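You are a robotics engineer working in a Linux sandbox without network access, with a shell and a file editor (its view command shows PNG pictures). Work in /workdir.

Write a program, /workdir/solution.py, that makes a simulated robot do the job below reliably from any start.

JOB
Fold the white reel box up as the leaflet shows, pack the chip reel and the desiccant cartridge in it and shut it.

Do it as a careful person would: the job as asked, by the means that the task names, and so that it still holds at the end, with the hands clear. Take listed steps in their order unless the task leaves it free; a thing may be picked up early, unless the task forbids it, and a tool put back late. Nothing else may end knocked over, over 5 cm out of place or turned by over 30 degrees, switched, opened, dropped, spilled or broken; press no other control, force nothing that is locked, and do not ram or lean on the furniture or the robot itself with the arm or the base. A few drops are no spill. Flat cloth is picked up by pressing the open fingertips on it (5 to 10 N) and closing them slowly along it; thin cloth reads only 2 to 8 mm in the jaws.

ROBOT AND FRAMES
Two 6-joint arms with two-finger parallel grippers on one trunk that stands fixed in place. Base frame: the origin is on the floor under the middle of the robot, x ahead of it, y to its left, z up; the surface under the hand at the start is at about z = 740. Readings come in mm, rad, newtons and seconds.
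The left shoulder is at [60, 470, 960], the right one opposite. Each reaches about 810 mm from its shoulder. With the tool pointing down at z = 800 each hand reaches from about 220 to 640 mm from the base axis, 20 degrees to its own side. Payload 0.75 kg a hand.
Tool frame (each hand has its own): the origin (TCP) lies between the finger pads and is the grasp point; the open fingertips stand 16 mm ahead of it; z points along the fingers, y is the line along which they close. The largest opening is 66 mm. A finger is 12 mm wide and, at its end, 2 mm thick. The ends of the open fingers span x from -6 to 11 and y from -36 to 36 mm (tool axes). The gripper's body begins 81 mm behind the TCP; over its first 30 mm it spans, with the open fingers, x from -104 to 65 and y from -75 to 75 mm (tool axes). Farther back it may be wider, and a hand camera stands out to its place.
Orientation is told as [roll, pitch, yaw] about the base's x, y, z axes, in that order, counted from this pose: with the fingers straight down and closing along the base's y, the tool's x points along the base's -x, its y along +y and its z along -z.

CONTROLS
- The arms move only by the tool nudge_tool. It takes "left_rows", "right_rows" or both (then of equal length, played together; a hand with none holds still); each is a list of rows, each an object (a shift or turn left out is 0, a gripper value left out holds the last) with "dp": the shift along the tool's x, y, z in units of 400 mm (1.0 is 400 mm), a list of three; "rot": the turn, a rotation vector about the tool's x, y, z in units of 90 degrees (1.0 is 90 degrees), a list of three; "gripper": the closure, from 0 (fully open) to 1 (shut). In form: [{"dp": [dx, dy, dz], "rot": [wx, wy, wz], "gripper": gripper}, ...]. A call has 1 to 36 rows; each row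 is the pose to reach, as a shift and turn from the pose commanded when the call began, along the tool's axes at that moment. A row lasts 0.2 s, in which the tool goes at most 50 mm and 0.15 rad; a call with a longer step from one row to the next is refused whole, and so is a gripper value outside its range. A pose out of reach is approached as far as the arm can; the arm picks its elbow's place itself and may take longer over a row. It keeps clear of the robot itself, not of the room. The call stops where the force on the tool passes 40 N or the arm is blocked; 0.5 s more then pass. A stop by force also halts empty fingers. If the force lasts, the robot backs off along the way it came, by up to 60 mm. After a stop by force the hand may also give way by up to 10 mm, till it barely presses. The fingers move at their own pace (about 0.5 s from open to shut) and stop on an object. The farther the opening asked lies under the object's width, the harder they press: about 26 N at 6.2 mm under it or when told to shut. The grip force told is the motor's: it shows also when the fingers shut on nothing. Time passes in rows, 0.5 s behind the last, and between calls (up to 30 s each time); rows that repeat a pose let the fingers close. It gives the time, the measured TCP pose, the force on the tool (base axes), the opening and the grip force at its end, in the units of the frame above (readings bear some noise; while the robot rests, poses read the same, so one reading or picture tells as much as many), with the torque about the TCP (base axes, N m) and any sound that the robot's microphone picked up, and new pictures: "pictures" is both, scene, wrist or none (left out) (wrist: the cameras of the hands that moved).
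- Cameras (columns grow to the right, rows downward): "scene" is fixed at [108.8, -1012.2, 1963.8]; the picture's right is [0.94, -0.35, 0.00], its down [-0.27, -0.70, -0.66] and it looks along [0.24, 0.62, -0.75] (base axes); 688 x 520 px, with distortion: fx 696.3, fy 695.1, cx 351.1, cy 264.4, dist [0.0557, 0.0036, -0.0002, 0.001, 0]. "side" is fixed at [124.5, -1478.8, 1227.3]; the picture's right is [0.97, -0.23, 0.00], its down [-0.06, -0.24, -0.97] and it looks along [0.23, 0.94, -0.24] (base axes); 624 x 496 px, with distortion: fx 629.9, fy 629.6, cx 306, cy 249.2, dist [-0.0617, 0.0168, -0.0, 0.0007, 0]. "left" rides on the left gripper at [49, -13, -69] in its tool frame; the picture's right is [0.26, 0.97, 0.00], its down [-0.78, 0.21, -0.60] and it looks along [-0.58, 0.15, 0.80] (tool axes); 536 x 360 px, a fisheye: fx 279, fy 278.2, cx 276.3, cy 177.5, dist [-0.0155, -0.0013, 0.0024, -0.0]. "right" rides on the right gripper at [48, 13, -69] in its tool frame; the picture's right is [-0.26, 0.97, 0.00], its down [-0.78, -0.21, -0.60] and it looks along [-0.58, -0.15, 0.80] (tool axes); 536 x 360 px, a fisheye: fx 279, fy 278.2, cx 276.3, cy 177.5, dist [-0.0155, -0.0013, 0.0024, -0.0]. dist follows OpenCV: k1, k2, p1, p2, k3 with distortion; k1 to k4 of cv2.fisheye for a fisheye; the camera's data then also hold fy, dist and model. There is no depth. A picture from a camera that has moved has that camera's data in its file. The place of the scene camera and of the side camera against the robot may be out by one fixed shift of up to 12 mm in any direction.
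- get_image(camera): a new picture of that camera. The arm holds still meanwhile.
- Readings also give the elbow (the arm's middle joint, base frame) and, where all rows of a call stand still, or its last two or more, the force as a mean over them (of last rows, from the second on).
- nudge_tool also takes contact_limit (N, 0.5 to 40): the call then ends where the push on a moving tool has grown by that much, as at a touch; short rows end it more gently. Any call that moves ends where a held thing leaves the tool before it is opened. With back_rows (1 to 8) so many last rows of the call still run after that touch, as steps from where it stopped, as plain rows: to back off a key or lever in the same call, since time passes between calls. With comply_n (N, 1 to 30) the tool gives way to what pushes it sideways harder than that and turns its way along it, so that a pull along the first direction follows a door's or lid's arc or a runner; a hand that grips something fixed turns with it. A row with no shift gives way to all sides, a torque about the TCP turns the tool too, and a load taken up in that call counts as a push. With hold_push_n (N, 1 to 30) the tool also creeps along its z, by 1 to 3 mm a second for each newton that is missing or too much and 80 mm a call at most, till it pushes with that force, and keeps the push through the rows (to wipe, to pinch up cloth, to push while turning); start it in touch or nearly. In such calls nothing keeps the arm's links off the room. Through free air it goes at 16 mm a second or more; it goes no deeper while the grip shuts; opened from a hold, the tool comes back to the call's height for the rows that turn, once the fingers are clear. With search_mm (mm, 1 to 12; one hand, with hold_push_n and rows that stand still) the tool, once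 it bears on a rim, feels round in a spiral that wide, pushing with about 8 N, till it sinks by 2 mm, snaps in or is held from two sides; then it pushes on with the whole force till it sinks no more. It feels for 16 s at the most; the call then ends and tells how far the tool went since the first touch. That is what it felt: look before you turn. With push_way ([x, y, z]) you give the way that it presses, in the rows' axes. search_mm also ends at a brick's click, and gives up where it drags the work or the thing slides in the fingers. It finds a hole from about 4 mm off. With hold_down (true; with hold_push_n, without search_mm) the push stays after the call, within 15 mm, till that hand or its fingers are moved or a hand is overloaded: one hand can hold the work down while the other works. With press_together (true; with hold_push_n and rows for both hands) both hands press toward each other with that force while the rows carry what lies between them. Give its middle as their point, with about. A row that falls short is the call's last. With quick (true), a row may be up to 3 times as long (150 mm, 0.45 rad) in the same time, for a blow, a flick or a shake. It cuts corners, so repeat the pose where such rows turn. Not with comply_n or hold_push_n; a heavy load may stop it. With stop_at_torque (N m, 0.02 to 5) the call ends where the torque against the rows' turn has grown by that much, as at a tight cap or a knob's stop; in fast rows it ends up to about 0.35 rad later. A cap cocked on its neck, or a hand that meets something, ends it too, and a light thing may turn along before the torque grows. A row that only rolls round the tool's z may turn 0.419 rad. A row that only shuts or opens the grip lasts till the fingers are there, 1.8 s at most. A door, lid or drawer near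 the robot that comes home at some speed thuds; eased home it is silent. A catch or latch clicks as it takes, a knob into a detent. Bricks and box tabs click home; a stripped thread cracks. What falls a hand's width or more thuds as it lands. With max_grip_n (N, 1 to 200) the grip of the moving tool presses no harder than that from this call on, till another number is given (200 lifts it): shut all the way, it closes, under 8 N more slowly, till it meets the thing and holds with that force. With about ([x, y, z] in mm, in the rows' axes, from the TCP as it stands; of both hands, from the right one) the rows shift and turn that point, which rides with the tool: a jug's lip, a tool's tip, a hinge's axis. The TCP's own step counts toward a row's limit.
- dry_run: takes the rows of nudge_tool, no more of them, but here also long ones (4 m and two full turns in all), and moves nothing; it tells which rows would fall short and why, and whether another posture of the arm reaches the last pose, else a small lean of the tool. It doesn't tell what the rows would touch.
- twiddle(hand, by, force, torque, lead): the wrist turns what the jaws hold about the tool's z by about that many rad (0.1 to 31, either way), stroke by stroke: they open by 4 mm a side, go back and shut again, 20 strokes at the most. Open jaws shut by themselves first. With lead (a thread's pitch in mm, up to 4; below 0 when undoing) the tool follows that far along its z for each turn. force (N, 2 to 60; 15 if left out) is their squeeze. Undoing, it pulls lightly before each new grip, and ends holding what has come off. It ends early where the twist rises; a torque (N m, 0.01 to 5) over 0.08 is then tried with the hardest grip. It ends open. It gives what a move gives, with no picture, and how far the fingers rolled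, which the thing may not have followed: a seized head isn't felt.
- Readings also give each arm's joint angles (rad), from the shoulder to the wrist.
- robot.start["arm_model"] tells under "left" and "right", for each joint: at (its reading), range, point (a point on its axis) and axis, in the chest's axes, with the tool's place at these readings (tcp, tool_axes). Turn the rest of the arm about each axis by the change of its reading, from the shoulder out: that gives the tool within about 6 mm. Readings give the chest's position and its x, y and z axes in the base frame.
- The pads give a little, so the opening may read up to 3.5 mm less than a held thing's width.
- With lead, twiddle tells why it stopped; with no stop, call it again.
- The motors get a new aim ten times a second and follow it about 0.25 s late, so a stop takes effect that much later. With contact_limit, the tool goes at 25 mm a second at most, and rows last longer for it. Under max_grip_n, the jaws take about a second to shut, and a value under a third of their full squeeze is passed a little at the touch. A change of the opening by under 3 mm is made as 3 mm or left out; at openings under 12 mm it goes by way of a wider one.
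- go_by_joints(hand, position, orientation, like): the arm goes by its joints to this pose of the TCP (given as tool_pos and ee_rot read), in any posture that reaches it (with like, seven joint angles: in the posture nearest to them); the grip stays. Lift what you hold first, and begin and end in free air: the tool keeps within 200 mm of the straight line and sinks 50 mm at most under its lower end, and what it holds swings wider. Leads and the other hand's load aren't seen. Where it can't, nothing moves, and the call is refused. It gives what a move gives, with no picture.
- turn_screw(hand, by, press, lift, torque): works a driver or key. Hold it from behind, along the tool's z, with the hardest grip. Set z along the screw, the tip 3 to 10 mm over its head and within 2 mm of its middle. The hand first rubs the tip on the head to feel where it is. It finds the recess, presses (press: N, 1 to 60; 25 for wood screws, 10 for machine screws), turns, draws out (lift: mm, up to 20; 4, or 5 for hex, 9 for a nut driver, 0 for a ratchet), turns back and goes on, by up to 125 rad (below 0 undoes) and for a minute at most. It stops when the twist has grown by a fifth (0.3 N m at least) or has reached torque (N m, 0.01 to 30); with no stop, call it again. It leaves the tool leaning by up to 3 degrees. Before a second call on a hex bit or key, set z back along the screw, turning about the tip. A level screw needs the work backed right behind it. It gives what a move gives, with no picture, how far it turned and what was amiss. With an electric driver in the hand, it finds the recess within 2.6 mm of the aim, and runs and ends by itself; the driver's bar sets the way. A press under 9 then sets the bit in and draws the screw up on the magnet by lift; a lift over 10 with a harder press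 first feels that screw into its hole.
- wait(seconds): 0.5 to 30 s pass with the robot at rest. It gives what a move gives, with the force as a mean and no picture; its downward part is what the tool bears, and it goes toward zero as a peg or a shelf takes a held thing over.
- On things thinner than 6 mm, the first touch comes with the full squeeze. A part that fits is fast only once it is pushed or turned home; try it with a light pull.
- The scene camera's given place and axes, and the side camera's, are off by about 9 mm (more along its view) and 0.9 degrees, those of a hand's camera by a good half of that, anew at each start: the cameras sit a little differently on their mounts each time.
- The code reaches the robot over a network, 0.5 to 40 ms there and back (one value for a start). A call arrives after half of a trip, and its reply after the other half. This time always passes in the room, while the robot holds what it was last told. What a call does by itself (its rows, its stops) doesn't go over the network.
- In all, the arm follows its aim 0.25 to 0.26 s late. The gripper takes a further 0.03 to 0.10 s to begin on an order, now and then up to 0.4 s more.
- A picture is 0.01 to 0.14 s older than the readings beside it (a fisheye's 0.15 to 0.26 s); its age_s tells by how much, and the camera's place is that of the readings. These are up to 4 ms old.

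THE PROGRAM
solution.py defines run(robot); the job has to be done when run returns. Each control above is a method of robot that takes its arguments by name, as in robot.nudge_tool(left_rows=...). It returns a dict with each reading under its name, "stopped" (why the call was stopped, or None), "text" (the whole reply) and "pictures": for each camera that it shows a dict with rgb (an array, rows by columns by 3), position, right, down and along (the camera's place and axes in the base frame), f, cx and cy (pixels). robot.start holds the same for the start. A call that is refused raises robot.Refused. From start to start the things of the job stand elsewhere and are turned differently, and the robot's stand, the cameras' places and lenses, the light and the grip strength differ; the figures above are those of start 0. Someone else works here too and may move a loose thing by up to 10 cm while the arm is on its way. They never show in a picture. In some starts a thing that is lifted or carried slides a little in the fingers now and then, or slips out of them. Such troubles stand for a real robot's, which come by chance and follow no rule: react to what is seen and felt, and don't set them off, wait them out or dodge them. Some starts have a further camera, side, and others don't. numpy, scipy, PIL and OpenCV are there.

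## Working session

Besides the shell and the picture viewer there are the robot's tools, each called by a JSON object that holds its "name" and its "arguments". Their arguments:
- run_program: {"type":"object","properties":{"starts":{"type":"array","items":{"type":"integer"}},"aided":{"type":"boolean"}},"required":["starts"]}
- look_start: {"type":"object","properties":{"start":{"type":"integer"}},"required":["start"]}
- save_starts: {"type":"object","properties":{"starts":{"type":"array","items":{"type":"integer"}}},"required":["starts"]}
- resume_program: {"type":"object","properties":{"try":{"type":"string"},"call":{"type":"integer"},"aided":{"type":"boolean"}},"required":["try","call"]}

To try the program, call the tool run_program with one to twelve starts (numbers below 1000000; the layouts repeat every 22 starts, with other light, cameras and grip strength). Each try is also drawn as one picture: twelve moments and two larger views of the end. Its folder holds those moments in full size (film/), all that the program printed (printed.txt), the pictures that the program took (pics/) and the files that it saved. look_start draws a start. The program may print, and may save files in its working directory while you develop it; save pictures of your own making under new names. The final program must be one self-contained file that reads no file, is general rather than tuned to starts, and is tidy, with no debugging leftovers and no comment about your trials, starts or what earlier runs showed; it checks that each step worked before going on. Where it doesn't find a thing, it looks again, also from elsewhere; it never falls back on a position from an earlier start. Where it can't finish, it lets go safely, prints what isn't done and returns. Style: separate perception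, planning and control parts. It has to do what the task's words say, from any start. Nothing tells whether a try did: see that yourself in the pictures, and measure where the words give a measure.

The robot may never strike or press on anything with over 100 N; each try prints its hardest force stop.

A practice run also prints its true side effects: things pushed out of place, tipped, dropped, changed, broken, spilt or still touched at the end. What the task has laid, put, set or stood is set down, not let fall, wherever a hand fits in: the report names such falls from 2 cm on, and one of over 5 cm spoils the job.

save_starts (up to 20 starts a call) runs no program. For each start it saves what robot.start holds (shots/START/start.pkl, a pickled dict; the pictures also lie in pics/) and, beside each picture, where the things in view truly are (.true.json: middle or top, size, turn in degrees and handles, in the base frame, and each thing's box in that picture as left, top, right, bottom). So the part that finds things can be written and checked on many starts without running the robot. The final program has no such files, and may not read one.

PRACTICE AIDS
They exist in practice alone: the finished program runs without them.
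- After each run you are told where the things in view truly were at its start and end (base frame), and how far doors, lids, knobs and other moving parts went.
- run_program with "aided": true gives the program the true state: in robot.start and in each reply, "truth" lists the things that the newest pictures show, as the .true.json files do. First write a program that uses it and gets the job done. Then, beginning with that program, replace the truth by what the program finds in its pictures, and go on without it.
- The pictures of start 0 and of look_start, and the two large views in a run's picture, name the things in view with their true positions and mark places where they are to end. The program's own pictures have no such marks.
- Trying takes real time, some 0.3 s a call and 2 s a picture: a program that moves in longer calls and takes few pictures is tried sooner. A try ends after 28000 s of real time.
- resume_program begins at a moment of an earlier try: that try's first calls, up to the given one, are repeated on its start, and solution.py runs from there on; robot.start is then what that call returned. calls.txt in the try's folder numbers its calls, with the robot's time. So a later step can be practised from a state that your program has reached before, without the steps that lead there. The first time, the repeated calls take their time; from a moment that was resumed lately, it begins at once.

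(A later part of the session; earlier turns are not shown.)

```bash
cd /workdir && cat src/f_control.py src/g_job.py
```

```text
# ======================================================================================================
# Control: soft joints with friction, driven through nudge_tool
# ======================================================================================================

STIFFNESS = vec(95, 265, 227, 35, 37, 20) * 1000


def sag_and_slack(q):
    """How far gravity and friction keep each joint from its command."""
    upper, fore = np.sin(q[1] + ELBOW_OFFSET), np.sin(q[1] + q[2])
    return (vec(0, .0035 + .017 * upper + .006 * fore, .001 + .007 * fore, 0, .001, 0),
            vec(.0022, .0075 + .0105 * max(upper, 0), .0068, .001, .0038, .0005))


class Stopped(Failure):
    """The robot ended a move early."""


class Arm:
    """What one arm was last told, and which way the friction in each of its joints stands."""

    def __init__(self, hand):
        self.hand, self.gap, self.rub, self.bias = hand, OPEN, np.zeros(6), np.zeros(6)
        self.aim = self.q = self.command = None
        self.adrift = False

    def lead(self, q, force=np.zeros(3), tip=np.zeros(3)):
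        """The joint command that brings the arm to q and lets it push there."""
        posture, (sag, slack) = Posture(self.hand, q), sag_and_slack(q)
        self.rub, self.q = np.clip(self.rub + (q - self.q) / .002, -1, 1), q
        push = posture.jacobian(posture.p + posture.R @ tip) @ force / STIFFNESS
        return np.clip(q - sag + slack * self.rub + push + self.bias, LOWEST - .08, HIGHEST)


class Rig:
    """Moves the hands to poses in the frame of the estimate, and takes pictures."""

    def __init__(self, robot, estimate):
        self.robot, self.estimate, self.reading = robot, estimate, robot.start
        self.arms, self.mounts, self.clicks = {hand: Arm(hand) for hand in HANDS}, {}, 0
        for hand in HANDS:
            self._resume(hand)

    def read_pose(self, hand, reading=None):
        reading = reading or self.reading
        return vec(*reading[hand + '_tool_pos']), Rotation.from_euler('xyz', reading[hand + '_ee_rot']).as_matrix() @ HAND_DOWN

    def joints(self, hand):
        return inverse(hand, *self.read_pose(hand))[0]

    def width(self, hand):
        return self.reading[hand + '_gripper_width']

    def aim(self, hand):
        return self.arms[hand].aim

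    def actual(self, hand):
        """The last aim, moved to where the hand has got to."""
        aim, (p, R) = self.aim(hand), self.estimate.kinematics(hand).pose(self.joints(hand))
        return aim.but(point=p + R @ aim.tip, R=R)

    def _resume(self, hand):
        """Take the present pose as the commanded one, as the robot does after a stop."""
        arm = self.arms[hand]
        arm.q = arm.command = self.joints(hand)
        arm.bias, arm.adrift = np.zeros(6), True
        arm.aim = Aim(*self.estimate.kinematics(hand).pose(arm.q), np.zeros(3), arm.gap).by(arm.aim.tip if arm.aim else fingertip())

    def synchronise(self, hand, rise=0.):
        """Command a pose outright, so that later rows count from a known one."""
        arm, (p, R) = self.arms[hand], self.read_pose(hand)
        arm.q = self.joints(hand)
        arm.command = arm.lead(inverse(hand, p + rise * EZ, R)[0])
        self._command(hand)
        arm.aim = Aim(*self.estimate.kinematics(hand).pose(arm.q), np.zeros(3), arm.gap).by(arm.aim.tip)

    def _command(self, hand):
        goal = Posture(hand, self.arms[hand].command)
        angles = Rotation.from_matrix(goal.R @ HAND_DOWN).as_euler('xyz')
        self.reading = self.robot.go_by_joints(hand=hand, position=goal.p.tolist(), orientation=angles.tolist(),
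                                               like=list(self.reading[hand + '_joint angles']))
        self.arms[hand].adrift = False

    def move(self, hand, *aims, **options):
        self.move_both({hand: aims}, **options)

    def move_both(self, paths, **options):
        commands = {}
        for hand, aims in paths.items():
            arm, kinematics, rows = self.arms[hand], self.estimate.kinematics(hand), rows_between(self.aim(hand), aims)
            joints, margins = kinematics.joints(*stacked(rows)[:2])
            if margins.min() < -.06 or abs(np.diff([arm.q, *joints], axis=0)).max() > 1.2:
                raise Unreachable(f'the {hand} hand cannot reach')
            commands[hand] = list(zip(joints, rows))
        for hand, aims in paths.items():
            arm = self.arms[hand]
            commands[hand] = [(arm.lead(q, row.force, row.tip), row.gap) for q, row in commands[hand]]
            arm.aim = aims[-1].but()
        self._play(commands, options)

    def push(self, hand, force, way):
        """Push from where the hand has got to, with the joints ready to move along a way."""
        arm, aim = self.arms[hand], self.actual(hand)
        arm.q, arm.aim = self.estimate.kinematics(hand).joints(aim.tcp - 3 * way, aim.R)[0], aim
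        self.move(hand, aim.but(force=force))

    def insist(self, hand, gain=1.):
        """Add what each joint lags behind to the commands that follow, until the hand lets up."""
        arm = self.arms[hand]
        arm.bias = arm.bias + gain * np.clip(arm.q - self.joints(hand), -.035, .035)

    def let_up(self, hand):
        self.arms[hand].bias = np.zeros(6)

    def wait(self, seconds):
        self.reading = self.robot.wait(seconds=seconds)

    def lag(self, hand):
        return self.aim(hand).point - self.actual(hand).point

    def travel(self, hand, postures, goal):
        """Follow joint angles through free air to an aim."""
        arm = self.arms[hand]
        self.let_up(hand)
        commands = [(arm.lead(q), goal.gap) for q in postures + postures[-1:] * goal.hold]
        arm.aim = goal.free()
        if commands:
            self._play({hand: commands}, {})
        if arm.adrift or np.linalg.norm(self.lag(hand)) > 8:
            self._command(hand)

    def _play(self, commands, options):
        steps = {hand: [] for hand in commands}
        last = {hand: self.arms[hand].command for hand in commands}
        for i in range(max(len(rows) for rows in commands.values())):
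            wanted = {hand: rows[min(i, len(rows) - 1)] for hand, rows in commands.items()}
            ends = [(Posture(hand, last[hand]), Posture(hand, q)) for hand, (q, _) in wanted.items()]
            parts = 1 + int(max(max(np.linalg.norm(a.p - b.p) / 46, np.linalg.norm(rotvec(a.R.T @ b.R)) / .14) for a, b in ends))
            for hand, (q, gap) in wanted.items():
                steps[hand] += [(between, gap) for between in np.linspace(last[hand], q, parts + 1)[1:]]
                last[hand] = q
        for first in range(0, len(steps[hand]), 36):
            rows = {hand + '_rows': self._rows(self.arms[hand], part[first:first + 36]) for hand, part in steps.items()}
            self.reading = self.robot.nudge_tool(**rows, **options)
            self.clicks += self.reading['text'].count('click')
            stop, short = self.reading['stopped'], 'out of reach' in self.reading['text']
            if stop and 'held thing' in stop:
                row = re.search(r'row (\d+)', stop)
                return self._play_on(steps, first + (int(row[1]) if row else 36), options)
            if stop or short:
                for hand in HANDS:
                    self._resume(hand)
                raise Stopped(stop or 'a pose was out of reach')

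    def _play_on(self, steps, done, options):
        """The robot also stops where card merely slides out from between the fingers: play the remaining rows."""
        rest = {hand: rows[min(done, len(rows)) - 1:] for hand, rows in steps.items()}
        for hand in sorted(HANDS, key=steps.__contains__):
            if hand in steps:
                self.arms[hand].command, self.arms[hand].gap = steps[hand][max(len(steps[hand]) - len(rest[hand]) - 1, 0)]
            self._command(hand)
        self._play(rest, options)

    @staticmethod
    def _rows(arm, steps):
        origin, rows = Posture(arm.hand, arm.command), []
        for q, gap in steps:
            posture = Posture(arm.hand, q)
            rows.append({'dp': ((posture.p - origin.p) @ origin.R / 400).tolist(),
                         'rot': (rotvec(origin.R.T @ posture.R) / (np.pi / 2)).tolist()})
            if abs(gap - arm.gap) >= 3 or gap != arm.gap and gap in (0, OPEN):
                rows[-1]['gripper'], arm.gap = float(np.clip(1 - gap / OPEN, 0, 1)), gap
            arm.command = q
        return rows

    def shot(self, source, reading=None):
        """A new picture (or that of a reading) for the estimate."""
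        if reading is None:
            reading = self.robot.get_image(camera=source)
        camera = Camera(reading['pictures'][source])
        if source not in HANDS:
            return Shot(source, camera)
        p, R = self.read_pose(source)
        mount, share = self.mounts.get(source, (None, 0))
        if share < .93 and self.width(source) > OPEN - 1:
            fitted = fit_mount(camera.moved(R.T, -R.T @ p), self.width(source))
            mount, share = self.mounts[source] = fitted if fitted[1] >= share else (mount, share)
        camera.p, camera.R = mount.p, mount.R
        return Shot(source, camera, self.joints(source))



# ======================================================================================================
# Control: getting about, and looking
# ======================================================================================================

class Mover:
    """Both hands, and moves that keep clear of all that is known to be on the table."""

    def __init__(self, robot):
        self.estimate = Estimate()
        self.rig, self.planner = Rig(robot, self.estimate), Planner(self.estimate)

    @property
    def box(self):
        return self.estimate.box()

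    @property
    def things(self):
        return self.planner.things

    def go(self, hand, aim, load=None):
        """Take a clear way through the air."""
        second = other(hand)
        balls = arm_balls(self.estimate.kinematics(second), self.rig.joints(second), self.rig.aim(second).gap)
        room = self.planner.room(hand, self.box).beside(balls, load)
        goal, margin = room.kinematics.joints(aim.tcp, aim.R)
        if margin < -.03:
            raise Unreachable(f'the {hand} hand cannot reach')
        self.rig.travel(hand, room.way(self.rig.arms[hand].q, goal, max(aim.gap, self.rig.aim(hand).gap)), aim)

    def withdraw(self, *hands):
        for hand in hands or HANDS:
            if np.linalg.norm(self.rig.aim(hand).tcp - rest_aim(hand).tcp) > 5:
                self.go(hand, rest_aim(hand))

    def lift_off(self, *hands, height=35.):
        for hand in hands:
            self.rig.let_up(hand)
        self.rig.move_both({hand: [self.rig.aim(hand).free().shifted(height * EZ)] for hand in hands})

    def let_go(self):
        """Bring the hands clear from wherever a step was broken off."""
        for hand in sorted(HANDS, key=lambda hand: -self.rig.actual(hand).point[2]):
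            if self.rig.actual(hand).point[2] < TABLE + 220:
                self.rig.let_up(hand)
                self.rig.synchronise(hand, 3)
                loose = self.rig.aim(hand).but(gap=min(self.rig.width(hand) + 25, OPEN), hold=2)
                with suppress(Failure):
                    self.rig.move(hand, loose, loose.shifted(40 * (EZ - loose.R[:, 2]), pace=10))
        self.withdraw()


class Observer(Mover):
    """Keeps the estimate of the box and the sites of the things up to date."""

    def views(self, shots):
        return [(self.estimate.camera(shot)[0], shot.tones) for shot in shots]

    def shot_from(self, hand, aim):
        self.go(hand, aim.but(hold=1))
        return self.rig.shot(hand)

    def survey(self, shift=0.):
        """Pictures of the whole table."""
        shots = []
        for hand in HANDS:
            shots += [self.shot_from(hand, aim.shifted(shift * EX)) for aim in survey_aims(hand)]
            self.withdraw(hand)
        return shots + [self.rig.shot('scene')]

    def find_box(self):
        """Look for the box all over the table; gives the pictures."""
        for shift in (0, 50, -40):
            shots = self.survey(shift)
            if locate_box(self.estimate, shots, self.views(shots)):
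                return shots
        raise Failure('the box was not found')

    def find_things(self, names, shots):
        for name in names:
            for shift in (50, -40, None):
                site, shown = find_thing(self.views(shots), name)
                if shown.sum() > SHAPES[name].least:
                    self.things[name] = site
                    break
                if shift is None:
                    raise Failure(f'the {name} was not found')
                shots = shots + self.survey(shift)

    def get_bearings(self):
        """Find everything, and learn the arms' errors from close looks at the blank."""
        for hand in HANDS:
            self.rig.synchronise(hand, 20)
            self.rig.shot(hand)
        self.withdraw()
        shots = self.find_box()
        self.find_things(('leaflet', 'reel'), shots)
        for hand in HANDS:
            for aim in self.planner.close_looks(self.box, hand):
                self.estimate.update(self.shot_from(hand, aim))
            self.withdraw(hand)
        self.find_things(('leaflet', 'reel', 'cartridge'), shots)
        self.planner.edge = find_table_edge(self.views(shots))
        return self.views(shots)

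    def glance(self, *sources):
        """Update the estimate from where the cameras are; tells whether the box was seen."""
        return any([self.estimate.update(self.rig.shot(source)) for source in sources])

    def inspect(self, *names):
        """Measure the angles of some panels, and the place of the box."""
        self.estimate.loosen_place(3, .02)
        for hand, aim in self.planner.viewpoints(self.box, names[-1])[:2]:
            seen = self.estimate.update(self.shot_from(hand, aim))
            self.withdraw(hand)
            if seen and all(self.estimate.angle_spread(name) < 2.5 for name in names):
                break
        if not self.glance('scene') and not seen:
            self.find_box()


# ======================================================================================================
# Control: skills
# ======================================================================================================

class Worker(Observer):
    """Each skill brings the box to where it can be done, does it, and tells the estimate what to expect."""

    def prepare(self, step):
        """Slide the box to where a step can be done, and plan it."""
        plan = self.planner.plan(self.box, step)
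        for tried in range(4):
            site = self.planner.site_for(self.box, step) if plan.ease < Planner.FAIR - .07 * tried else None
            if site is None:
                break
            self.slide_box(site)
            plan = self.planner.plan(self.box, step)
        return plan

    def begin(self, step, here=False):
        """Bring both hands to their starts and pin the box; gives the plan and the rest of the working hand's path."""
        for _ in range(4):
            plan = self.planner.plan(self.box, step) if here else self.prepare(step)
            if plan.ease < -.15:
                raise Unreachable('the hands cannot reach the box')
            planned, helper = self.box, other(plan.hand)
            if plan.helper:
                self.go(helper, plan.helper(planned)[0][0])
            self.go(plan.hand, plan.way.path(planned)[0][0].but(gap=OPEN, hold=1))
            if not self.glance(plan.hand) and not self.glance(helper, 'scene'):
                self.withdraw()
                self.find_box()
            elif np.linalg.norm(self.box.origin - planned.origin) < 12:
                break
            self.withdraw()
        else:
            raise Failure('the box keeps out of sight')
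        if plan.way.pins:
            _, touch, (press,) = plan.helper(self.box)
            self.rig.move(helper, *touch)
            self.rig.push(helper, press.force, -EZ)
            self.estimate.loosen_place(2, .012)
            self.glance(plan.hand)
        (start,), *stages = plan.way.path(self.box)
        if start.gap < OPEN:
            self.rig.move(plan.hand, start.but(hold=1))
        return plan, stages

    def end(self, plan):
        if plan.way.pins:
            self.lift_off(other(plan.hand))
        self.withdraw(plan.hand, other(plan.hand))

    def follow(self, hand, stages):
        for stage in stages:
            self.rig.move(hand, *stage)

    def slide_box(self, site):
        """Move the box toward a site, as far as one hold allows."""
        box, walls = self.box, tuple(name for name in WALLS if self.box.angles[name] > 72)
        for share in (1, .7, .45, .25):
            goal = box.site + share * (site - box.site)
            if walls and self.planner.plan(box, carry_step(walls, goal)).ease > .1:
                return self.carry(walls, goal)
            ease, paths = self.planner.drag(box, goal) if not walls or share < .5 else (-1, None)
            if ease > -.1:
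                return self.drag(paths, goal)
        raise Unreachable('the box cannot be moved to where it is needed')

    def carry(self, walls, site):
        plan, stages = self.begin(carry_step(walls, site), here=True)
        self.rig.move(plan.hand, *sum(stages, []))
        self.estimate.expect_place(*site, 5, .04)
        self.glance(plan.hand)
        self.end(plan)
        self.glance('scene')

    def drag(self, paths, site):
        """Slide the blank over the table with both hands."""
        start, strokes = self.box.site, {hand: np.linalg.norm(path[-1].point - path[0].point) for hand, path in paths.items()}
        for hand, path in paths.items():
            self.go(hand, path[0].free().shifted(35 * EZ))
        self.rig.move_both({hand: [path[0].free().shifted(6 * EZ), path[0].but(force=-5 * EZ, hold=1)] for hand, path in paths.items()})
        lead, pace = max(HANDS, key=strokes.get), 8 / max(strokes.values())
        with suppress(Stopped):
            self.rig.move_both({hand: [aim.shifted(-self.rig.lag(hand)[2] * EZ, pace=pace * strokes[hand] + .01) for aim in path]
                                for hand, path in paths.items()})
        share = np.linalg.norm(self.rig.actual(lead).point - paths[lead][0].point) / strokes[lead]
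        self.estimate.expect_place(*start + .9 * share * (site - start), 10, .06)
        self.lift_off(*HANDS)
        self.withdraw()
        self.inspect('back')

    def meet_edge(self, hand, edge):
        """Slide a fingertip along the table until it bears on an edge; gives how far that is from the plan."""
        way, table = unit(edge.force), self.rig.actual(hand).point[2]
        last, extra = self.rig.actual(hand).point, 0.
        for _ in range(6):
            self.rig.push(hand, edge.force + extra * way - (3 - extra / 2) * EZ, way)
            point = self.rig.actual(hand).point
            beyond, moved, last = (point - edge.point) @ way, (point - last) @ way, point
            if beyond > 6 or point[2] > table + 2.2:
                raise Failure('the fingertip went over the edge')
            if moved < .8:
                if beyond > -2 or extra > 3:
                    break
                extra += 2
        return way * beyond + EZ * (point - edge.point)[2]

    def roll(self, name):
        plan, (approach, (edge,), *strokes) = self.begin(roll_step(name))
        self.rig.move(plan.hand, *approach)
        shift = self.meet_edge(plan.hand, edge)
        self.estimate.expect_angle(name, 8, 5)
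        self.follow(plan.hand, ([aim.shifted(shift) for aim in stroke] for stroke in strokes))
        self.end(plan)

    def tilt(self, name):
        plan, stages = self.begin(tilt_step(name))
        self.estimate.expect_angle(name, 9, 5)
        self.follow(plan.hand, stages)
        self.end(plan)

    def fold(self, name, final, dwell=0):
        plan, (approach, *strokes, leave) = self.begin(fold_step(name, final))
        hand, crease = plan.hand, Crease.of(self.box, name, plan.way['along'])
        self.estimate.expect_angle(name, max(final - 56, self.box.angles[name]), 10)
        self.rig.move(hand, *approach, *strokes[0])
        with suppress(Stopped):
            for stroke in strokes[1:]:
                self.rig.insist(hand, .7)
                self.rig.move(hand, *stroke)
            for _ in range(2):
                if crease.angle(self.rig.actual(hand).point, 2) < final - 3:
                    self.rig.insist(hand, .8)
                    self.rig.move(hand, strokes[-1][-1].but(hold=1))
            if dwell:
                self.rig.wait(dwell)
        self.rig.let_up(hand)
        self.rig.move(hand, *leave)
        self.end(plan)

    def turn_ear(self, name, final):
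        plan, (*strokes, leave) = self.begin(ear_step(name, final))
        self.estimate.expect_angle(name, 84, 10)
        self.estimate.loosen_angle(PANELS[name][0], 3)
        self.follow(plan.hand, strokes)
        self.rig.wait(8)
        self.rig.move(plan.hand, *leave)
        self.end(plan)

    def curl(self):
        plan, stages = self.begin(front_step(curl_path, -2))
        for name, angle in (('front', 48), ('top', 38), ('inner', 2)):
            self.estimate.expect_angle(name, angle, 4 + angle / 8)
        self.follow(plan.hand, stages)
        self.end(plan)

    def tuck(self):
        plan, (over, (pinch,), *rest) = self.begin(front_step(tuck_path, 3))
        self.rig.move(plan.hand, *over, pinch)
        for force in (5, 8, 11):
            if self.rig.width(plan.hand) > 11:
                self.rig.move(plan.hand, pinch.but(force=force * self.box.way(0, -1), hold=3))
        self.follow(plan.hand, rest)
        for name, angle in (('front', 89.5), ('top', 82), ('inner', 97)):
            self.estimate.expect_angle(name, angle, 2)
        self.end(plan)

    def raise_lid(self):
        plan, (*stages, leave) = self.begin(raise_step())
        for name, angle, spread in (('back', 36, 8), ('lid', 9, 6), ('flap', self.box.angles['flap'], 5)):
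            self.estimate.expect_angle(name, angle, spread)
        self.follow(plan.hand, stages)
        self.rig.wait(10)
        self.rig.move(plan.hand, *leave)
        self.end(plan)

    def take(self, name):
        """Pick a thing up from the table; gives the hand that holds it."""
        for _ in range(6):
            plan = self.planner.take(self.box, name)
            if plan.ease < -.15:
                raise Unreachable(f'the {name} is out of reach')
            hand, expected = plan.hand, self.things[name]
            shots = [self.shot_from(hand, plan.way.path(expected)[0][0]), self.rig.shot('scene')]
            site, shown = fit_site(self.views(shots), SHAPES[name], expected, vec(8, 8, .15))
            if shown[0] < .3:
                self.withdraw(hand)
                self.find_things([name], self.survey())
                continue
            self.things[name] = site = fit_site(self.views(shots[:1]), SHAPES[name], site, vec(3, 3, .05))[0]
            _, grip, lift = plan.way.path(site)
            self.follow(hand, (grip, lift))
            if self.holds(hand, name):
                del self.things[name]
                if name == 'reel':
                    self.things['holder'] = site
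                return hand
            self.let_go()
            self.find_things([name], self.survey())
        raise Failure(f'the {name} could not be picked up')

    def holds(self, hand, name):
        return abs(self.rig.width(hand) - {'reel': REEL_WIDTH, 'cartridge': 2 * CARTRIDGE[1]}[name]) < 6

    def lay(self, hand, name, path):
        (above,), *stages = path
        self.go(hand, above, name)
        if not self.holds(hand, name):
            raise Failure(f'the {name} slipped out of the fingers')
        self.follow(hand, stages)

    def close_lid(self):
        plan, (block, clear, *_) = self.begin(shut_step())
        front, rear = plan.hand, other(plan.hand)
        _, over, down, off = plan.helper(self.box)
        self.rig.move(front, *block)
        self.rig.move(rear, *over)
        self.rig.move(front, *clear)
        self.estimate.loosen_place(2, .015)
        for name, angle, spread in (('back', 90.3, .7), ('lid', 72, 3)):
            self.estimate.expect_angle(name, angle, spread)
        self.glance(front)
        *_, push, draw, release, press, leave = plan.way.path(self.box)
        self.rig.move(front, *push)
        self.rig.move(rear, *down)
        self.follow(front, (draw, release))
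        for name, angle in (('back', 89), ('lid', 88), ('flap', 90)):
            self.estimate.expect_angle(name, angle, 3)
        self.glance(front)
        if self.box.angles['flap'] > 76:
            self.rig.move(front, *press)
            self.rig.move(rear, *off)
            self.rig.wait(15)
            self.rig.move(front, *leave)
        else:
            self.rig.move(rear, *off)
        self.end(plan)


# ======================================================================================================
# The job
# ======================================================================================================

class Job(Worker):
    """The steps in the leaflet's order; each is measured, and repeated if it has not worked."""

    def achieve(self, what, done, attempt, panels, tries=5):
        for tried in range(tries + 1):
            if done():
                return
            if tried == tries:
                raise Failure(f'{what} did not work')
            try:
                attempt()
            except Failure as trouble:
                print(f'{what}: {trouble}')
                self.let_go()
                self.estimate.loosen_place(8, .05)
            self.inspect(*panels)

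    def angle(self, name):
        return self.box.angles[name]

    def stand_up(self, name, least, final, dwell):
        """Bend a panel a little so that a fingertip fits under it, then fold it over so far that it springs back upright."""
        finals = [final]

        def attempt():
            if self.angle(name) < 5:
                return self.tilt(name) if max(map(self.angle, WALLS)) > 72 else self.roll(name)
            if self.angle(name) > least - 25:
                finals.append(min(finals[-1] + least + 2 - self.angle(name), 165))
            self.fold(name, finals[-1], dwell)

        self.achieve(f'folding {name}', lambda: self.angle(name) >= least, attempt, [name], 7)

    def clear_space(self, views):
        """Put the cartridge aside if it lies where the blank needs to turn."""
        site = self.planner.parking(self.box, lambda points: bare_mat(views, points))
        if site is not None:
            hand = self.take('cartridge')
            self.lay(hand, 'cartridge', self.planner.set_down(self.box, hand, site))
            self.things['cartridge'] = site
            self.withdraw()

    def fold_sides(self):
        for name in self.planner.order_of_sides(self.box):
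            self.stand_up(name, 86, 148, 16)

    def fold_ears(self):
        for name in (name for name in HINGES if 'ear' in name):
            finals = iter((140, 147, 153, 153, 153))
            self.achieve(f'folding {name}', lambda: self.angle(name) >= 76, lambda: self.turn_ear(name, next(finals)), [name])

    def fold_front(self):
        def attempt():
            if self.angle('front') < 5:
                return self.tilt('front')
            if self.angle('top') < 20:
                return self.curl()
            for side in WALLS[:2]:
                if self.angle(side) < 88:
                    self.fold(side, 97)
            self.tuck()

        self.achieve('rolling the front wall in', lambda: self.angle('front') > 84 and self.angle('top') + self.angle('inner') > 165,
                     attempt, ['front', 'top', 'inner'], 8)

    def fold_lid(self):
        for name, least, final, dwell in (('wing+', 85, 142, 12), ('wing-', 85, 142, 12), ('flap', 52, 118, 0)):
            self.stand_up(name, least, final, dwell)
        self.achieve('raising the lid', lambda: self.angle('back') + self.angle('lid') > 30, self.raise_lid, ['back', 'lid'])

    def pack(self, name):
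        step = lay_step(name, self.planner.take(self.box, name).hand)
        self.prepare(step)
        hand = self.take(name)
        self.lay(hand, name, self.planner.plan(self.box, replace(step, hands=(hand,))).way.path(self.box))
        self.rig.shot(hand)
        self.withdraw()

    def shut(self):
        self.achieve('shutting the lid', lambda: self.angle('back') + self.angle('lid') > 177.5, self.close_lid, ['back', 'lid'])


def run(robot):
    job = Job(robot)
    steps = {'find the things': lambda: job.clear_space(job.get_bearings()), 'fold the sides up': job.fold_sides,
             'fold the ears in': job.fold_ears, 'roll the front wall in': job.fold_front, 'fold the lid': job.fold_lid,
             'pack the reel': partial(job.pack, 'reel'), 'pack the cartridge': partial(job.pack, 'cartridge'), 'shut the box': job.shut}
    for done, step in enumerate(steps.values()):
        try:
            step()
        except (Failure, robot.Refused) as trouble:
            print(f'Stopped, since {trouble}. Not done: {", ".join(list(steps)[done:])}.')
            with suppress(Failure, robot.Refused):
                job.let_go()
            return
    print('The box is folded, packed and shut.')
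```

```bash
cd /workdir && cat src/e_plan.py src/e_plan3.py
```

```text
# ======================================================================================================
# Planning: paths of a hand and the room around it
# ======================================================================================================

@dataclass(frozen=True)
class Aim:
    """Where a point of the hand (tip, in tool axes) is to be, how the hand stands, and how hard it pushes."""
    point: np.ndarray
    R: np.ndarray
    tip: np.ndarray = field(default_factory=fingertip)
    gap: float = OPEN
    force: np.ndarray = field(default_factory=lambda: np.zeros(3))
    pace: float = 30.
    hold: int = 0

    @property
    def tcp(self):
        return self.point - self.R @ self.tip

    def but(self, **changes):
        return replace(self, **{'hold': 0, **changes})

    def shifted(self, shift, **changes):
        return self.but(point=self.point + shift, **changes)

    def by(self, tip):
        """The same pose, told by another point of the hand."""
        return self.but(point=self.tcp + self.R @ tip, tip=tip)

    def free(self):
        return self.but(force=np.zeros(3), pace=30.)


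def rows_between(start, aims, turn_pace=.11):
    """One aim for each row on the way through the given aims."""
    rows = []
    for end in aims:
        spin = rotvec(start.R.T @ end.R)
        count = int(np.ceil(max(1, np.linalg.norm(end.point - start.point) / end.pace, np.linalg.norm(spin) / turn_pace,
                                np.linalg.norm(end.force - start.force) / 4) - 1e-6))
        for share in np.arange(1, count + 1) / count:
            mix = {key: getattr(start, key) * (1 - share) + getattr(end, key) * share for key in ('point', 'tip', 'force')}
            rows.append(Aim(R=start.R @ rot(spin * share), gap=end.gap, **mix))
        rows += rows[-1:] * end.hold
        start = end
    return rows


def attitude(heading, lean, roll=0.):
    """Fingers leaning from straight down toward a heading; at no roll the jaws close level, the camera underneath."""
    return turn(EZ, heading) @ turn(EY, -lean) @ HAND_DOWN @ turn(EZ, roll)


@dataclass
class Block:
    centre: np.ndarray
    R: np.ndarray
    half: np.ndarray

    def distance(self, points):
        beyond = abs((points - self.centre) @ self.R) - self.half
        return np.linalg.norm(np.maximum(beyond, 0), axis=-1) + np.minimum(beyond.max(-1), 0)

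    def points(self):
        return self.centre + (np.array(list(product((-1, -.5, 0, .5, 1), (-1, -.5, 0, .5, 1), (0,)))) * self.half) @ self.R.T


def panel_blocks(box):
    blocks = []
    for name in NAMES:
        low, high = np.min(PANELS[name][3], 0), np.max(PANELS[name][3], 0)
        blocks.append(Block(box.at(*(low + high) / 2, CARD / 2, name), box.frames[name][0], vec(*(high - low) / 2, CARD / 2)))
    return blocks


def raised_blocks(box, but=()):
    """The panels that stand up from the table, leaving out some and all that they carry."""
    return [block for name, block in zip(NAMES, panel_blocks(box))
            if block.centre[2] > TABLE + 6 and not set(_lineage(name)) & set(but)]


def tipped_blocks(box, pinned, degrees):
    """The panels that rise when the box is tipped about the crease of a pinned one, all along their way."""
    axis, centre = box.hinges[pinned]
    rising = [block for block, stays in zip(panel_blocks(box), CARRIES[:, HINGES.index(pinned)]) if not stays]
    return [Block(centre + R @ (block.centre - centre), R @ block.R, block.half)
            for R in (turn(axis, -angle) for angle in np.linspace(8, degrees, 4)) for block in rising]


def lid_blocks(box, *shapes):
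    """The lid and its flaps with the back wall and the lid at some pairs of angles."""
    return [block for back, lid in shapes for name, block in zip(NAMES, panel_blocks(box.folded({'back': back, 'lid': lid})))
            if 'lid' in _lineage(name)]


PLATFORM = Block(vec(-135, 0, 808), np.eye(3), vec(300, 900, 27))
KEEP_OUT = Block(PLATFORM.centre, PLATFORM.R, PLATFORM.half + 16)
MAST = Block(vec(-60, 0, 1200), np.eye(3), vec(60, 60, 400))

# Balls that cover a hand, in tool axes: x, y, z, radius. Those of the fingers count y from the pad.
FINGER_BALLS = np.array([(3.5, 2, 11, 5), (3, 5, 1, 8), (2, 9, -12, 12), (0, 13, -30, 17), (-3, 17, -52, 24), (-3, 18, -74, 26)], float)
BODY_BALLS = np.array([(0, -56, -98, 22), (0, 56, -98, 22), (0, -22, -102, 28), (0, 22, -102, 28), (49, 0, -76, 25),
                       (-80, 0, -112, 32), (-48, 0, -126, 28), (0, 0, -135, 40), (0, 0, -170, 36), (0, 0, -200, 36)], float)
FINGERS = 2 * len(FINGER_BALLS)
LOAD_BALLS = {None: np.zeros((0, 4)), 'cartridge': np.array([(TIP_X + x, 0, 10, 24) for x in (-14, 14)]),
              'reel': np.array([(TIP_X + x, 0, TIP_Z + REEL_RADIUS - BITE + z, 30) for x, z in (polar(64, a) for a in range(0, 360, 40))])}


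def arm_balls(kinematics, q, gap, load=None):
    """Centres and radii of balls that cover an arm, fingers first, for each set of joints."""
    posture = Posture(kinematics.hand, q + kinematics.offsets)
    balls = np.vstack([FINGER_BALLS, FINGER_BALLS * vec(1, -1, 1, 1), BODY_BALLS, LOAD_BALLS[load]])
    spread = np.outer(np.sign(balls[:, 1]) * (np.arange(len(balls)) < FINGERS), EY)
    hand = (balls[:, :3] + spread * np.asarray(gap)[..., None, None] / 2) @ np.swapaxes(posture.R, -1, -2)
    links = np.concatenate([np.linspace(posture.wrist, posture.elbow, 8, axis=-2)[..., 1:, :],
                            np.linspace(posture.elbow, posture.shoulder, 6, axis=-2)[..., 1:-1, :]], -2)
    centres = np.concatenate([hand + posture.p[..., None, :], links], -2) @ kinematics.tilt.T + kinematics.shift
    return centres, np.r_[balls[:, 3], np.full(links.shape[-2], 38.)]


def stacked(aims):
    return np.array([aim.tcp for aim in aims]), np.array([aim.R for aim in aims]), np.array([aim.gap for aim in aims])


class Room:
    """What one arm has to keep clear of: blocks, the work, and balls that cover the other arm."""

    def __init__(self, kinematics, blocks, work):
        self.hand, self.kinematics, self.other_arm, self.load = kinematics.hand, kinematics, None, None
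        self.blocks, self.work = [KEEP_OUT, MAST, *blocks], work

    def beside(self, other_arm, load=None):
        room = copy.copy(self)
        room.other_arm, room.load = other_arm, load
        return room

    def swept(self, p, R, gap):
        """Balls that cover the arm at all of these poses."""
        centres, radii = arm_balls(self.kinematics, self.kinematics.joints(p, R)[0], gap)
        return centres.reshape(-1, 3), np.tile(radii, len(p))

    def clearance(self, q, gap, touching=False):
        """The least distance to anything; touching fingers may meet the table and come close to the work."""
        centres, radii = arm_balls(self.kinematics, q, gap, self.load)
        fingers = touching * (np.arange(len(radii)) < FINGERS)
        near = np.min([centres[..., 2] - TABLE - CARD + 99 * fingers] + [block.distance(centres) + 10 * fingers for block in self.work]
                      + [block.distance(centres) for block in self.blocks], 0)
        if self.other_arm:
            others, other_radii = self.other_arm
            squares = (centres ** 2).sum(-1)[..., None] + (others ** 2).sum(-1) - 2 * centres @ others.T
            near = np.minimum(near, (np.sqrt(abs(squares)) - other_radii).min(-1))
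        return (near - radii).min(-1)

    def ease_of(self, p, R, gap):
        """How comfortably the arm follows paths (along the last axis): over 0 where it can, 1 with room to spare."""
        q, margin = self.kinematics.joints(p, R)
        ease = np.minimum((margin - .04) / .25, (q[..., 4] - .4) / .35).min(-1)
        ease = np.where(abs(np.diff(q, axis=-2)).max((-1, -2), initial=0) > 1.5, -1, ease)
        fair = ease > -.3
        clearance = self.clearance(q[fair], np.broadcast_to(gap, margin.shape)[fair], touching=True)
        ease[fair] = np.minimum(ease[fair], (clearance.min(-1) - 4) / 28)
        return np.minimum(ease, 1)

    def ease(self, aims):
        return self.ease_of(*(part[None] for part in stacked(aims)))[0]

    def _passes(self, postures, gap, spare):
        """Whether the way keeps its distance; near its ends it need keep no more than they do."""
        steps = np.linalg.norm(np.diff(Posture(self.hand, postures).p, axis=0), axis=1)
        gone, clearance = np.r_[0, np.cumsum(steps)], self.clearance(postures, gap)
        by_ends = np.minimum(clearance[0] + .25 * gone, clearance[-1] + .25 * (gone[-1] - gone)) - 3
        return (clearance >= np.minimum(spare, by_ends)).all()

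    def _steps(self, corners):
        postures = [corners[0]]
        for a, b in zip(corners, corners[1:]):
            fine = Posture(self.hand, np.linspace(a, b, 7))
            length = max(np.linalg.norm(np.diff(fine.p, axis=0), axis=1).max() / 38,
                         np.linalg.norm(rotvec(np.swapaxes(fine.R[1:], 1, 2) @ fine.R[:-1]), axis=1).max() / .125)
            postures += list(np.linspace(a, b, int(np.ceil(6 * length)) + 1)[1:])
        return np.array(postures)

    def _raised(self, q, height):
        """A posture with the hand higher, drawn in as far as the arm needs."""
        p, R = self.kinematics.pose(q)
        inward = unit((SHOULDER[self.hand] - p) * vec(1, 1, 0))
        for share in (0, .3, .6, 1):
            raised, margin = self.kinematics.joints(p + height * (EZ + share * inward), R)
            if margin > 0 and abs(raised - q).max() < 1.5:
                return raised
        return q

    def _corners(self, start, goal):
        yield [start, goal]
        for height in (40, 80, 130, 190, 260):
            yield [start, self._raised((start + goal) / 2, height), goal]
            yield [start, self._raised(start, height), self._raised(goal, height), goal]
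        rng = np.random.default_rng(0)
        for _ in range(150):
            a, b = self._raised(start, rng.uniform(30, 220)), self._raised(goal, rng.uniform(30, 220))
            middle = (a + b) / 2 + rng.normal(size=6) * vec(.35, .35, .3, .3, .3, .7)
            if joint_margin(middle) > 0:
                yield [start, a, middle, b, goal]

    def way(self, start, goal, gap, spare=25.):
        """Joint angles, row by row, on a clear way between two postures."""
        for room in (spare, spare / 2):
            for corners in self._corners(start, goal):
                postures = self._steps(corners)
                if self._passes(postures, gap, room):
                    return list(postures[1:])
        raise Unreachable(f'no clear way for the {self.hand} hand')


# ======================================================================================================
# Planning: the steps, and the ways to do each
# ======================================================================================================

FINGER_CHOICES, SWINGS = (1, -1), (0, -12, 12, -24, 24)
WALLS = ('side+', 'side-', 'front')
EYE, GAZE = vec(49, 0, -69), unit(vec(-.35, 0, .94))

# Sites (x, y, degrees) around which both arms reach the tray, the lid, or a box that is nearly shut
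TRAY_HOME, LID_HOME, SHUT_HOME = (410, -10, -12), (405, -130, -4), (400, -10, 0)


@dataclass
class Way:
    """One way to do a step: its path for a box, how much it is liked, where (u, v) the other hand may pin the box,
    and where the hand needs the table under it."""
    path: partial
    liking: float = 0.
    pins: list = ()
    feet: list = ()

    def outline(self, box):
        """A few poses that stand for the whole path."""
        aims = sum(self.path(box), [])
        return stacked([aims[i] for i in np.linspace(0, len(aims) - 1, 10).round().astype(int)])

    def __getitem__(self, key):
        return self.path.keywords[key]


@dataclass
class Step:
    """The ways to do a step and the panels that they touch. The other hand either takes one of the helpers' ways,
    or pins the box with some force (u, v, z) and opening. Sweep gives the blocks that the card moves through."""
    ways: list
    touches: tuple
    home: tuple = TRAY_HOME
    pin_force: tuple = (0, 0, -15)
    pin_gap: float = OPEN
    helpers: list = ()
    sweep: partial = None
    hands: tuple = HANDS


def sign_of(name):
    return -1 if name.endswith('-') else 1


def roll_step(name):
    """Give a side a first bend, by lifting the blank at the opposite edge."""
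    s = sign_of(name)
    ways = [Way(partial(roll_path, name=sided('side', -s), along=along, finger=finger, swing=swing), -abs(swing) / 100,
                [(s * 137, np.clip(along + shift, -70, 70)) for shift in (0, -40, 40)], [(-s * 166, along)])
            for along, finger, swing in product((-85, -40, 0, 40, 85), FINGER_CHOICES, SWINGS)]
    return Step(ways, (sided('side', -s),), pin_force=(-3.5 * s, 0, -15), sweep=partial(tipped_blocks, pinned=name, degrees=36))


def tilt_step(name):
    """Give a panel a first bend, by tipping the box about its crease."""
    s, kind = sign_of(name), name.rstrip('+-')
    walls, alongs, pins, top, share, gap, home = {
        'side': ([sided('side', -s)], (-70, 0, 70), [(s * 137, v) for v in (0, -60, 60)], 45, 1, OPEN, TRAY_HOME),
        'front': (['side+', 'side-'], (20, 60), [(u, -142) for u in (0, -50, 50)], 42, 1, 20, TRAY_HOME),
        'wing': ([sided('side', -s)], (-20, 60), [(s * 128, v) for v in (270, 240, 310)], 45, 1, 30, LID_HOME),
        'flap': (['front'], (-50, 0, 50), [(u, 402) for u in (0, -50, 50)], 45, .5, 30, LID_HOME)}[kind]
    ways = [Way(partial(tilt_path, name=wall, along=along, finger=finger, swing=swing, pinned=name, top=top, share=share), -abs(swing) / 200, pins)
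            for wall, along, finger, swing in product(walls, alongs, FINGER_CHOICES, (0, -15, 15, -30, 30))]
    return Step(ways, tuple(walls), home, (0, 0, -8), gap, sweep=partial(tipped_blocks, pinned=name, degrees=top))


def fold_step(name, final):
    s, kind = sign_of(name), name.rstrip('+-')
    places = {'side': [(v, [(-s * u, np.clip(v, -65, 65)) for u in (20, 60)]) for v in (-85, -40, 0, 40, 85)],
              'wing': [(v, [(-s * u, max(v - back, 200)) for back in (0, 50) for u in (0, 50)]) for v in (230, 280, 330)],
              'flap': [(u, [(u, v) for v in (280, 250, 225)]) for u in (-55, 0, 55)]}[kind]
    ways = [Way(partial(fold_path, name=name, along=along, finger=finger, swing=swing, final=final, lean=lean),
                -abs(swing) / 100 + (lean - 14) / 40, pins)
            for (along, pins), finger, swing, lean in product(places, FINGER_CHOICES, SWINGS, (8, 14))]
    return Step(ways, (name,), TRAY_HOME if kind == 'side' else LID_HOME, (*3 * vec(*PANELS[name][2]), -14))


def ear_step(name, final):
    ways = [Way(partial(ear_path, name=name, heading=heading, lean=lean, finger=finger, final=final), -lean / 50,
                [(0, -PANELS[name][2][1] * v) for v in (20, 55)])
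            for (heading, lean), finger in product([(0, 0), *product(range(0, 360, 45), (10, 20))], FINGER_CHOICES)]
    return Step(ways, (PANELS[name][0],), pin_force=(0, 0, -10))


def front_step(path, brace):
< truncated lines 304-316 >
... 'reel':
        ways = [Way(partial(lay_reel_path, heading=heading, finger=finger)) for heading, finger in product((45, 135), FINGER_CHOICES)]
    else:
        ways = [Way(partial(lay_cartridge_path, heading=heading, finger=finger, lean=lean), -abs(lean) / 100)
                for heading, finger, lean in product(range(0, 180, 30), FINGER_CHOICES, (0, -15, 15))]
    return Step(ways, WALLS, SHUT_HOME, hands=(hand,))


def shut_step():
    return Step([Way(partial(flap_path, lean=lean), -abs(lean - 26) / 60) for lean in (18, 26, 36)], tuple(HINGES), SHUT_HOME,
                helpers=[Way(partial(shut_path, finger=finger, swing=swing), -abs(swing) / 100) for finger, swing in product(FINGER_CHOICES, SWINGS)],
                sweep=lambda box: lid_blocks(box, (60, 10), (90, 20), (90, 50)))


def carry_step(walls, site):
    return Step([Way(partial(carry_path, name=wall, along=along, finger=finger, swing=swing, site=site), -abs(swing) / 200 - abs(along) / 400)
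                 for wall, along, finger, swing in product(walls, (-60, 0, 60), FINGER_CHOICES, (0, -20, 20, -40, 40))], walls)


# ======================================================================================================
# Planning: which hand does a step and how, what the other hand does, and where the box has to stand
# ======================================================================================================

@dataclass
class Plan:
    """The helper gives the other hand's path for a box."""
    ease: float = -np.inf
    hand: str = None
    way: Way = None
    helper: partial = None


def thing_blocks(name, site):
    """The room that a thing takes up."""
    R = about_z(site[2])
    parts = {'reel': [((0, 0, REEL_HEIGHT), R, (90, 10, 90)), ((0, 0, TABLE), R, (62, 35, 42))], 'holder': [((0, 0, TABLE), R, (62, 35, 42))],
             'cartridge': [((0, 0, TABLE), R, CARTRIDGE * vec(1, 1, 2))], 'leaflet': [((0, 0, 872), R @ turn(EY, -54), (166, 212, 5))]}
    return [Block(placed(vec(*centre)[None], site)[0], axes, vec(*half)) for centre, axes, half in parts[name]]


def home_site(box, home):
    """A home, mirrored for a box that has its lid to the right."""
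    x, y, yaw = home[0], home[1] * np.sign(np.cos(box.yaw)), np.radians(home[2] if np.cos(box.yaw) > 0 else 180 - home[2])
    return vec(x, y, box.yaw + wrap(yaw - box.yaw))


def edge_points(box):
    table = EDGE_TABLE[::4]
    return box.place(np.c_[table[:, :2], np.zeros(len(table))], table[:, 4].astype(int))


def rest_aim(hand):
    side = np.sign(SHOULDER[hand][1])
    return Aim(vec(330, side * 340, 1060), attitude(-side * 25, 10))


def survey_aims(hand):
    side = np.sign(SHOULDER[hand][1])
    return [Aim(vec(x, side * y, 1075), attitude(side * heading, 0)) for x, y, heading in ((410, 340, 60), (340, 190, -15), (390, 170, -95))]


class Stances:
    """Attitudes for one hand at some points of the table, and how much each is liked; those at the first points more."""
    ANGLES = grid((-75, 75, 25), (6, 46, 10), (0, 270, 90))
    ATTITUDES = np.array([attitude(*angles) for angles in ANGLES])
    LIKING = -abs(ANGLES[:, 0]) / 500 - abs(ANGLES[:, 1] - 15) / 200 - ANGLES[:, 2] % 180 / 250

    def __init__(self, hand, points):
        outward = np.arctan2(*(points - SHOULDER[hand]).T[1::-1])
        self.R = (about_z(outward)[:, None] @ self.ATTITUDES).reshape(-1, 3, 3)
        self.index = np.repeat(np.arange(len(points)), len(self.ANGLES))
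        self.points, self.liking = points[self.index], np.tile(self.LIKING, len(points)) - .07 * self.index

    def presses(self, gap, shifts):
        """For each attitude, the poses that press at some shifts from its point."""
        tips, gaps = pressing_tip(self.R, gap)
        p = (self.points - np.einsum('nij,nj->ni', self.R, tips))[:, None] + shifts
        return p, np.broadcast_to(self.R[:, None], (*p.shape, 3)), np.broadcast_to(gaps[:, None], p.shape[:2])


class Planner:
    """Knows the things on the table (name: site) and its near edge, and chooses among the ways to do a step."""
    FAIR, GOOD = .2, .5

    def __init__(self, estimate):
        self.estimate, self.things, self.edge = estimate, {}, vec(300, 0)

    def blocks(self, but=None):
        return [block for name, site in self.things.items() if name != but for block in thing_blocks(name, site)]

    def room(self, hand, box, touches=(), but=None):
        return Room(self.estimate.kinematics(hand), self.blocks(but), raised_blocks(box, touches))

    def support(self, points):
        """How far points lie within the table's edge."""
        return points[..., 0] - self.edge[0] - self.edge[1] * points[..., 1]

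    def space(self, points):
        """How far sets of points keep from the robot's platform and the things."""
        return np.min([block.distance(points).min(-1) for block in (PLATFORM, *self.blocks())], 0)

    def plan(self, box, step):
        return self._plan(box, step, self._outlines(box, step.ways))

    @staticmethod
    def _outlines(box, ways):
        p, R, gap = map(np.array, zip(*(way.outline(box) for way in ways)))
        return box.local(p), box.R.T @ R, gap

    def _plan(self, box, step, outlines, least=-.3):
        swept = step.sweep(box) if step.sweep else []
        limit = min((self.space(np.vstack([block.points() for block in swept])) - 3) / 15, 1) if swept else 1
        if limit < least:
            return Plan()
        p, R, gap = outlines[0] @ box.R.T + box.origin, box.R @ outlines[1], outlines[2]
        rooms = {hand: self.room(hand, box, step.touches) for hand in step.hands}
        rated = [(ease, hand, i) for hand in step.hands for i, ease in enumerate(np.minimum(rooms[hand].ease_of(p, R, gap), limit))
                 if ease > least and all(self.support(box.at(*foot)) > 0 for foot in step.ways[i].feet)]
        best, merit, known = Plan(), -np.inf, {}
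        for ease, hand, i in sorted(rated, key=lambda r: -r[0] - step.ways[r[2]].liking)[:25]:
            way, helper = step.ways[i], None
            if ease + way.liking > merit and (way.pins or step.helpers):
                arm = rooms[hand].swept(p[i], R[i], gap[i])
                helper_ease, helper = self._helper(other(hand), box, step, arm) if step.helpers else \
                    self._pin(other(hand), box, step, way.pins, swept, arm, known)
                ease = min(ease, helper_ease)
            if ease + way.liking > merit and ease > least:
                best, merit = Plan(ease, hand, way, helper), ease + way.liking
        return best

    def _helper(self, hand, box, step, arm):
        room = self.room(hand, box, step.touches).beside(arm)
        eases = room.ease_of(*map(np.array, zip(*(way.outline(box) for way in step.helpers))))
        best = np.argmax(eases + [way.liking for way in step.helpers])
        return eases[best], step.helpers[best].path

    def _pin(self, hand, box, step, spots, swept, arm, known):
        """The most comfortable way to press on one of some spots beside the other arm, and its ease."""
        key = hand, tuple(spots)
        if key not in known:
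            room, stances = self.room(hand, box), Stances(hand, np.array([box.at(*spot, CARD) for spot in spots]))
            room.blocks += swept
            poses = stances.presses(step.pin_gap, np.outer((35, 0), EZ))
            known[key] = room, stances, poses, np.where(self.support(stances.points) > 0, room.ease_of(*poses), -np.inf)
        room, stances, poses, alone = known[key]
        chosen = np.argsort(-alone - stances.liking)[:60]
        eases = np.minimum(alone[chosen], room.beside(arm).ease_of(*(part[chosen, 1:] for part in poses)))
        best = np.argmax(eases + stances.liking[chosen])
        return 1.5 * eases[best], partial(pin_path, spot=spots[stances.index[chosen[best]]], R=stances.R[chosen[best]],
                                          force=step.pin_force, gap=step.pin_gap)

    def free_sites(self, box, home):
        """Sites to which the box can slide straight from here, the nearest to a home first."""
        home = home_site(box, home)
        sites = home + grid((-72, 108, 18), (-175, 175, 25), (-.5, .75, .125))
        apart = lambda site: np.linalg.norm((sites - site) * vec(1.6, 1, 250), axis=1)
        sites = sites[np.argsort(apart(home) + .4 * apart(box.site))]
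        rim = edge_points(box.placed(0, 0, 0))
        now = self.space(placed(rim, box.site))
        for site in sites[self.support(sites) > 75]:
            if self.space(placed(rim, site)) > 18 and self.space(placed(rim, np.linspace(box.site, site, 8))).min() > min(now - 1, 12):
                yield site

    def site_for(self, box, step):
        """A site where the step is easier than here, if there is one."""
        outlines = self._outlines(box, step.ways)
        best, ease = None, max(self._plan(box, step, outlines).ease + .1, -.1)
        for tried, site in enumerate(islice(self.free_sites(box, step.home), 500)):
            if ease > self.GOOD - tried / 1000:
                break
            plan = self._plan(box.placed(*site), step, outlines, ease)
            if plan.way:
                best, ease = site, plan.ease
        return best

    def drag(self, box, site):
        """Paths on which both hands, pressing on the card, slide the box to another site; and their ease."""
        spots = np.array([(u, v, CARD) for u in (0, -55, 55) for v in (-135, -45, 45, 135, 210, 270, 330)])
        tracks = np.array([[box.placed(*between).at(*spot) for between in np.linspace(box.site, site, 5)] for spot in spots])
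        tracks = tracks[self.support(tracks).min(1) > 10]
        options = {}
        for hand in HANDS:
            room, stances = self.room(hand, box), Stances(hand, tracks[:, 2])
            eases = room.ease_of(*stances.presses(20, (tracks - tracks[:, 2:3])[stances.index])).reshape(len(tracks), -1) + Stances.LIKING
            options[hand] = [(row.max(), drag_path(track, R[row.argmax()]))
                             for row, track, R in zip(eases, tracks, stances.R.reshape(len(tracks), -1, 3, 3))]
        pairs = [(min(a[0], b[0], (np.linalg.norm(a[1][0].point - b[1][0].point) - 150) / 150), a[1], b[1]) for a, b in product(*options.values())]
        for ease, left, right in sorted(pairs, key=lambda pair: -pair[0])[:30]:
            if all(self.room('left', box).beside(self.room('right', box).swept(*stacked([b]))).ease([a]) > min(ease, .3) - .01 for a, b in zip(left, right)):
                return ease, {'left': left, 'right': right}
        return -np.inf, None

    def take(self, box, name):
        """The best way to take a thing; its path is made from the thing's site."""
        ways = [Way(partial(take_reel_path, slant=slant, finger=finger), -abs(slant) / 100)
                for slant, finger in product((0, -15, 15, -30, 30), FINGER_CHOICES)] if name == 'reel' else \
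            [Way(partial(take_cartridge_path, finger=finger, lean=lean), -abs(lean) / 100) for finger, lean in product(FINGER_CHOICES, (0, -15, 15))]
        outlines = [np.array(part) for part in zip(*(way.outline(self.things[name]) for way in ways))]
        plans = [Plan(ease, hand, way) for hand in HANDS for way, ease in zip(ways, self.room(hand, box, but=name).ease_of(*outlines))]
        return max(plans, key=lambda plan: plan.ease + plan.way.liking)

    def parking(self, box, is_bare):
        """A site for the cartridge out of the blank's way, unless it is there already."""
        needed = np.vstack([edge_points(box.placed(*between)) for turned in (-.15, .25)
                            for between in np.linspace(box.site, home_site(box, TRAY_HOME) + turned * EZ, 4)])
        now = self.things['cartridge']
        sites = np.vstack([now, grid((300, 620, 20), (-660, 660, 20), (0, 0, 1))])
        room = np.linalg.norm(sites[:, None, :2] - needed[:, :2], axis=2).min(1)
        around = placed(np.array([(x, y, TABLE) for x, y in ring(55) + ring(20, count=4)]), sites)
        clear = np.min([block.distance(around).min(1) for block in self.blocks('cartridge')], 0) > 70
        near = np.linalg.norm((sites - SHOULDER[self.take(box, 'cartridge').hand])[:, :2], axis=1) < 540
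        merit = np.where(is_bare(around).all(1) & clear & near, np.minimum(room, 150) - np.linalg.norm((sites - now)[:, :2], axis=1) / 20, 0)
        return sites[np.argmax(merit)] if room[0] < 60 and merit.max() > room[0] + 15 else None

    def set_down(self, box, hand, site):
        paths = [put_cartridge_path(vec(*site[:2], TABLE), about_z(site[2]), finger, 0) for finger in FINGER_CHOICES]
        return max(paths, key=lambda path: self.room(hand, box).ease(sum(path, [])))

    def order_of_sides(self, box):
        """The far side first, unless the near one is much easier to begin with."""
        far, near = WALLS[:2] if np.cos(box.yaw) > 0 else WALLS[1::-1]

        def best_ease(step):
            site = None if self.plan(box, step).ease > self.FAIR else self.site_for(box, step)
            return self.plan(box if site is None else box.placed(*site), step).ease

        ease = best_ease(roll_step(far))
        return (far, near) if ease > .1 or ease > best_ease(roll_step(near)) - .1 else (near, far)

    def _gazes(self, box, hand, point, distance):
        """Aims at which a hand's camera sees a point clear of the fingers, their lines of sight, and their ease."""
        tip, R = EYE + distance * GAZE, Stances(hand, point[None]).R
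        return [Aim(point, axes, tip) for axes in R], R @ GAZE, self.room(hand, box).ease_of((point - R @ tip)[:, None], R[:, None], OPEN)

    def viewpoints(self, box, name):
        """For each hand, the better one first, the aim from which it sees best how far a panel is folded."""
        point, motion = box.at(*np.mean(PANELS[name][3], 0), 0, name), box.frames[name][0][:, 2]
        options = []
        for hand in HANDS:
            aims, sight, ease = self._gazes(box, hand, point, 250)
            merit = 2 * np.minimum(ease, .5) + np.minimum(np.linalg.norm(np.cross(sight, motion), axis=1), .8) - .3 * sight[:, 2] + Stances.LIKING / 10
            options.append((merit.max(), hand, aims[merit.argmax()]))
        return [(hand, aim) for merit, hand, aim in sorted(options, key=lambda option: -option[0]) if merit > .8]

    def close_looks(self, box, hand):
        """Aims from which a hand sees the blank in postures that differ much."""
        options = []
        for u, v in product((-90, 90), (-110, 110, 260)):
            aims, _, ease = self._gazes(box, hand, box.at(u, v), 200)
            options += [aim for aim, easy in zip(aims, ease > .6) if easy]
        joints = self.estimate.kinematics(hand).joints(*stacked(options)[:2])[0] * vec(2, 2, 2, 1, 2, .5)
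        chosen = [np.argmin(np.linalg.norm(joints - joints.mean(0), axis=1))]
        for _ in range(3):
            chosen.append(np.argmax(np.linalg.norm(joints[:, None] - joints[chosen], axis=2).min(1)))
        return [options[i] for i in sorted(chosen, key=lambda i: joints[i, 5])]
```

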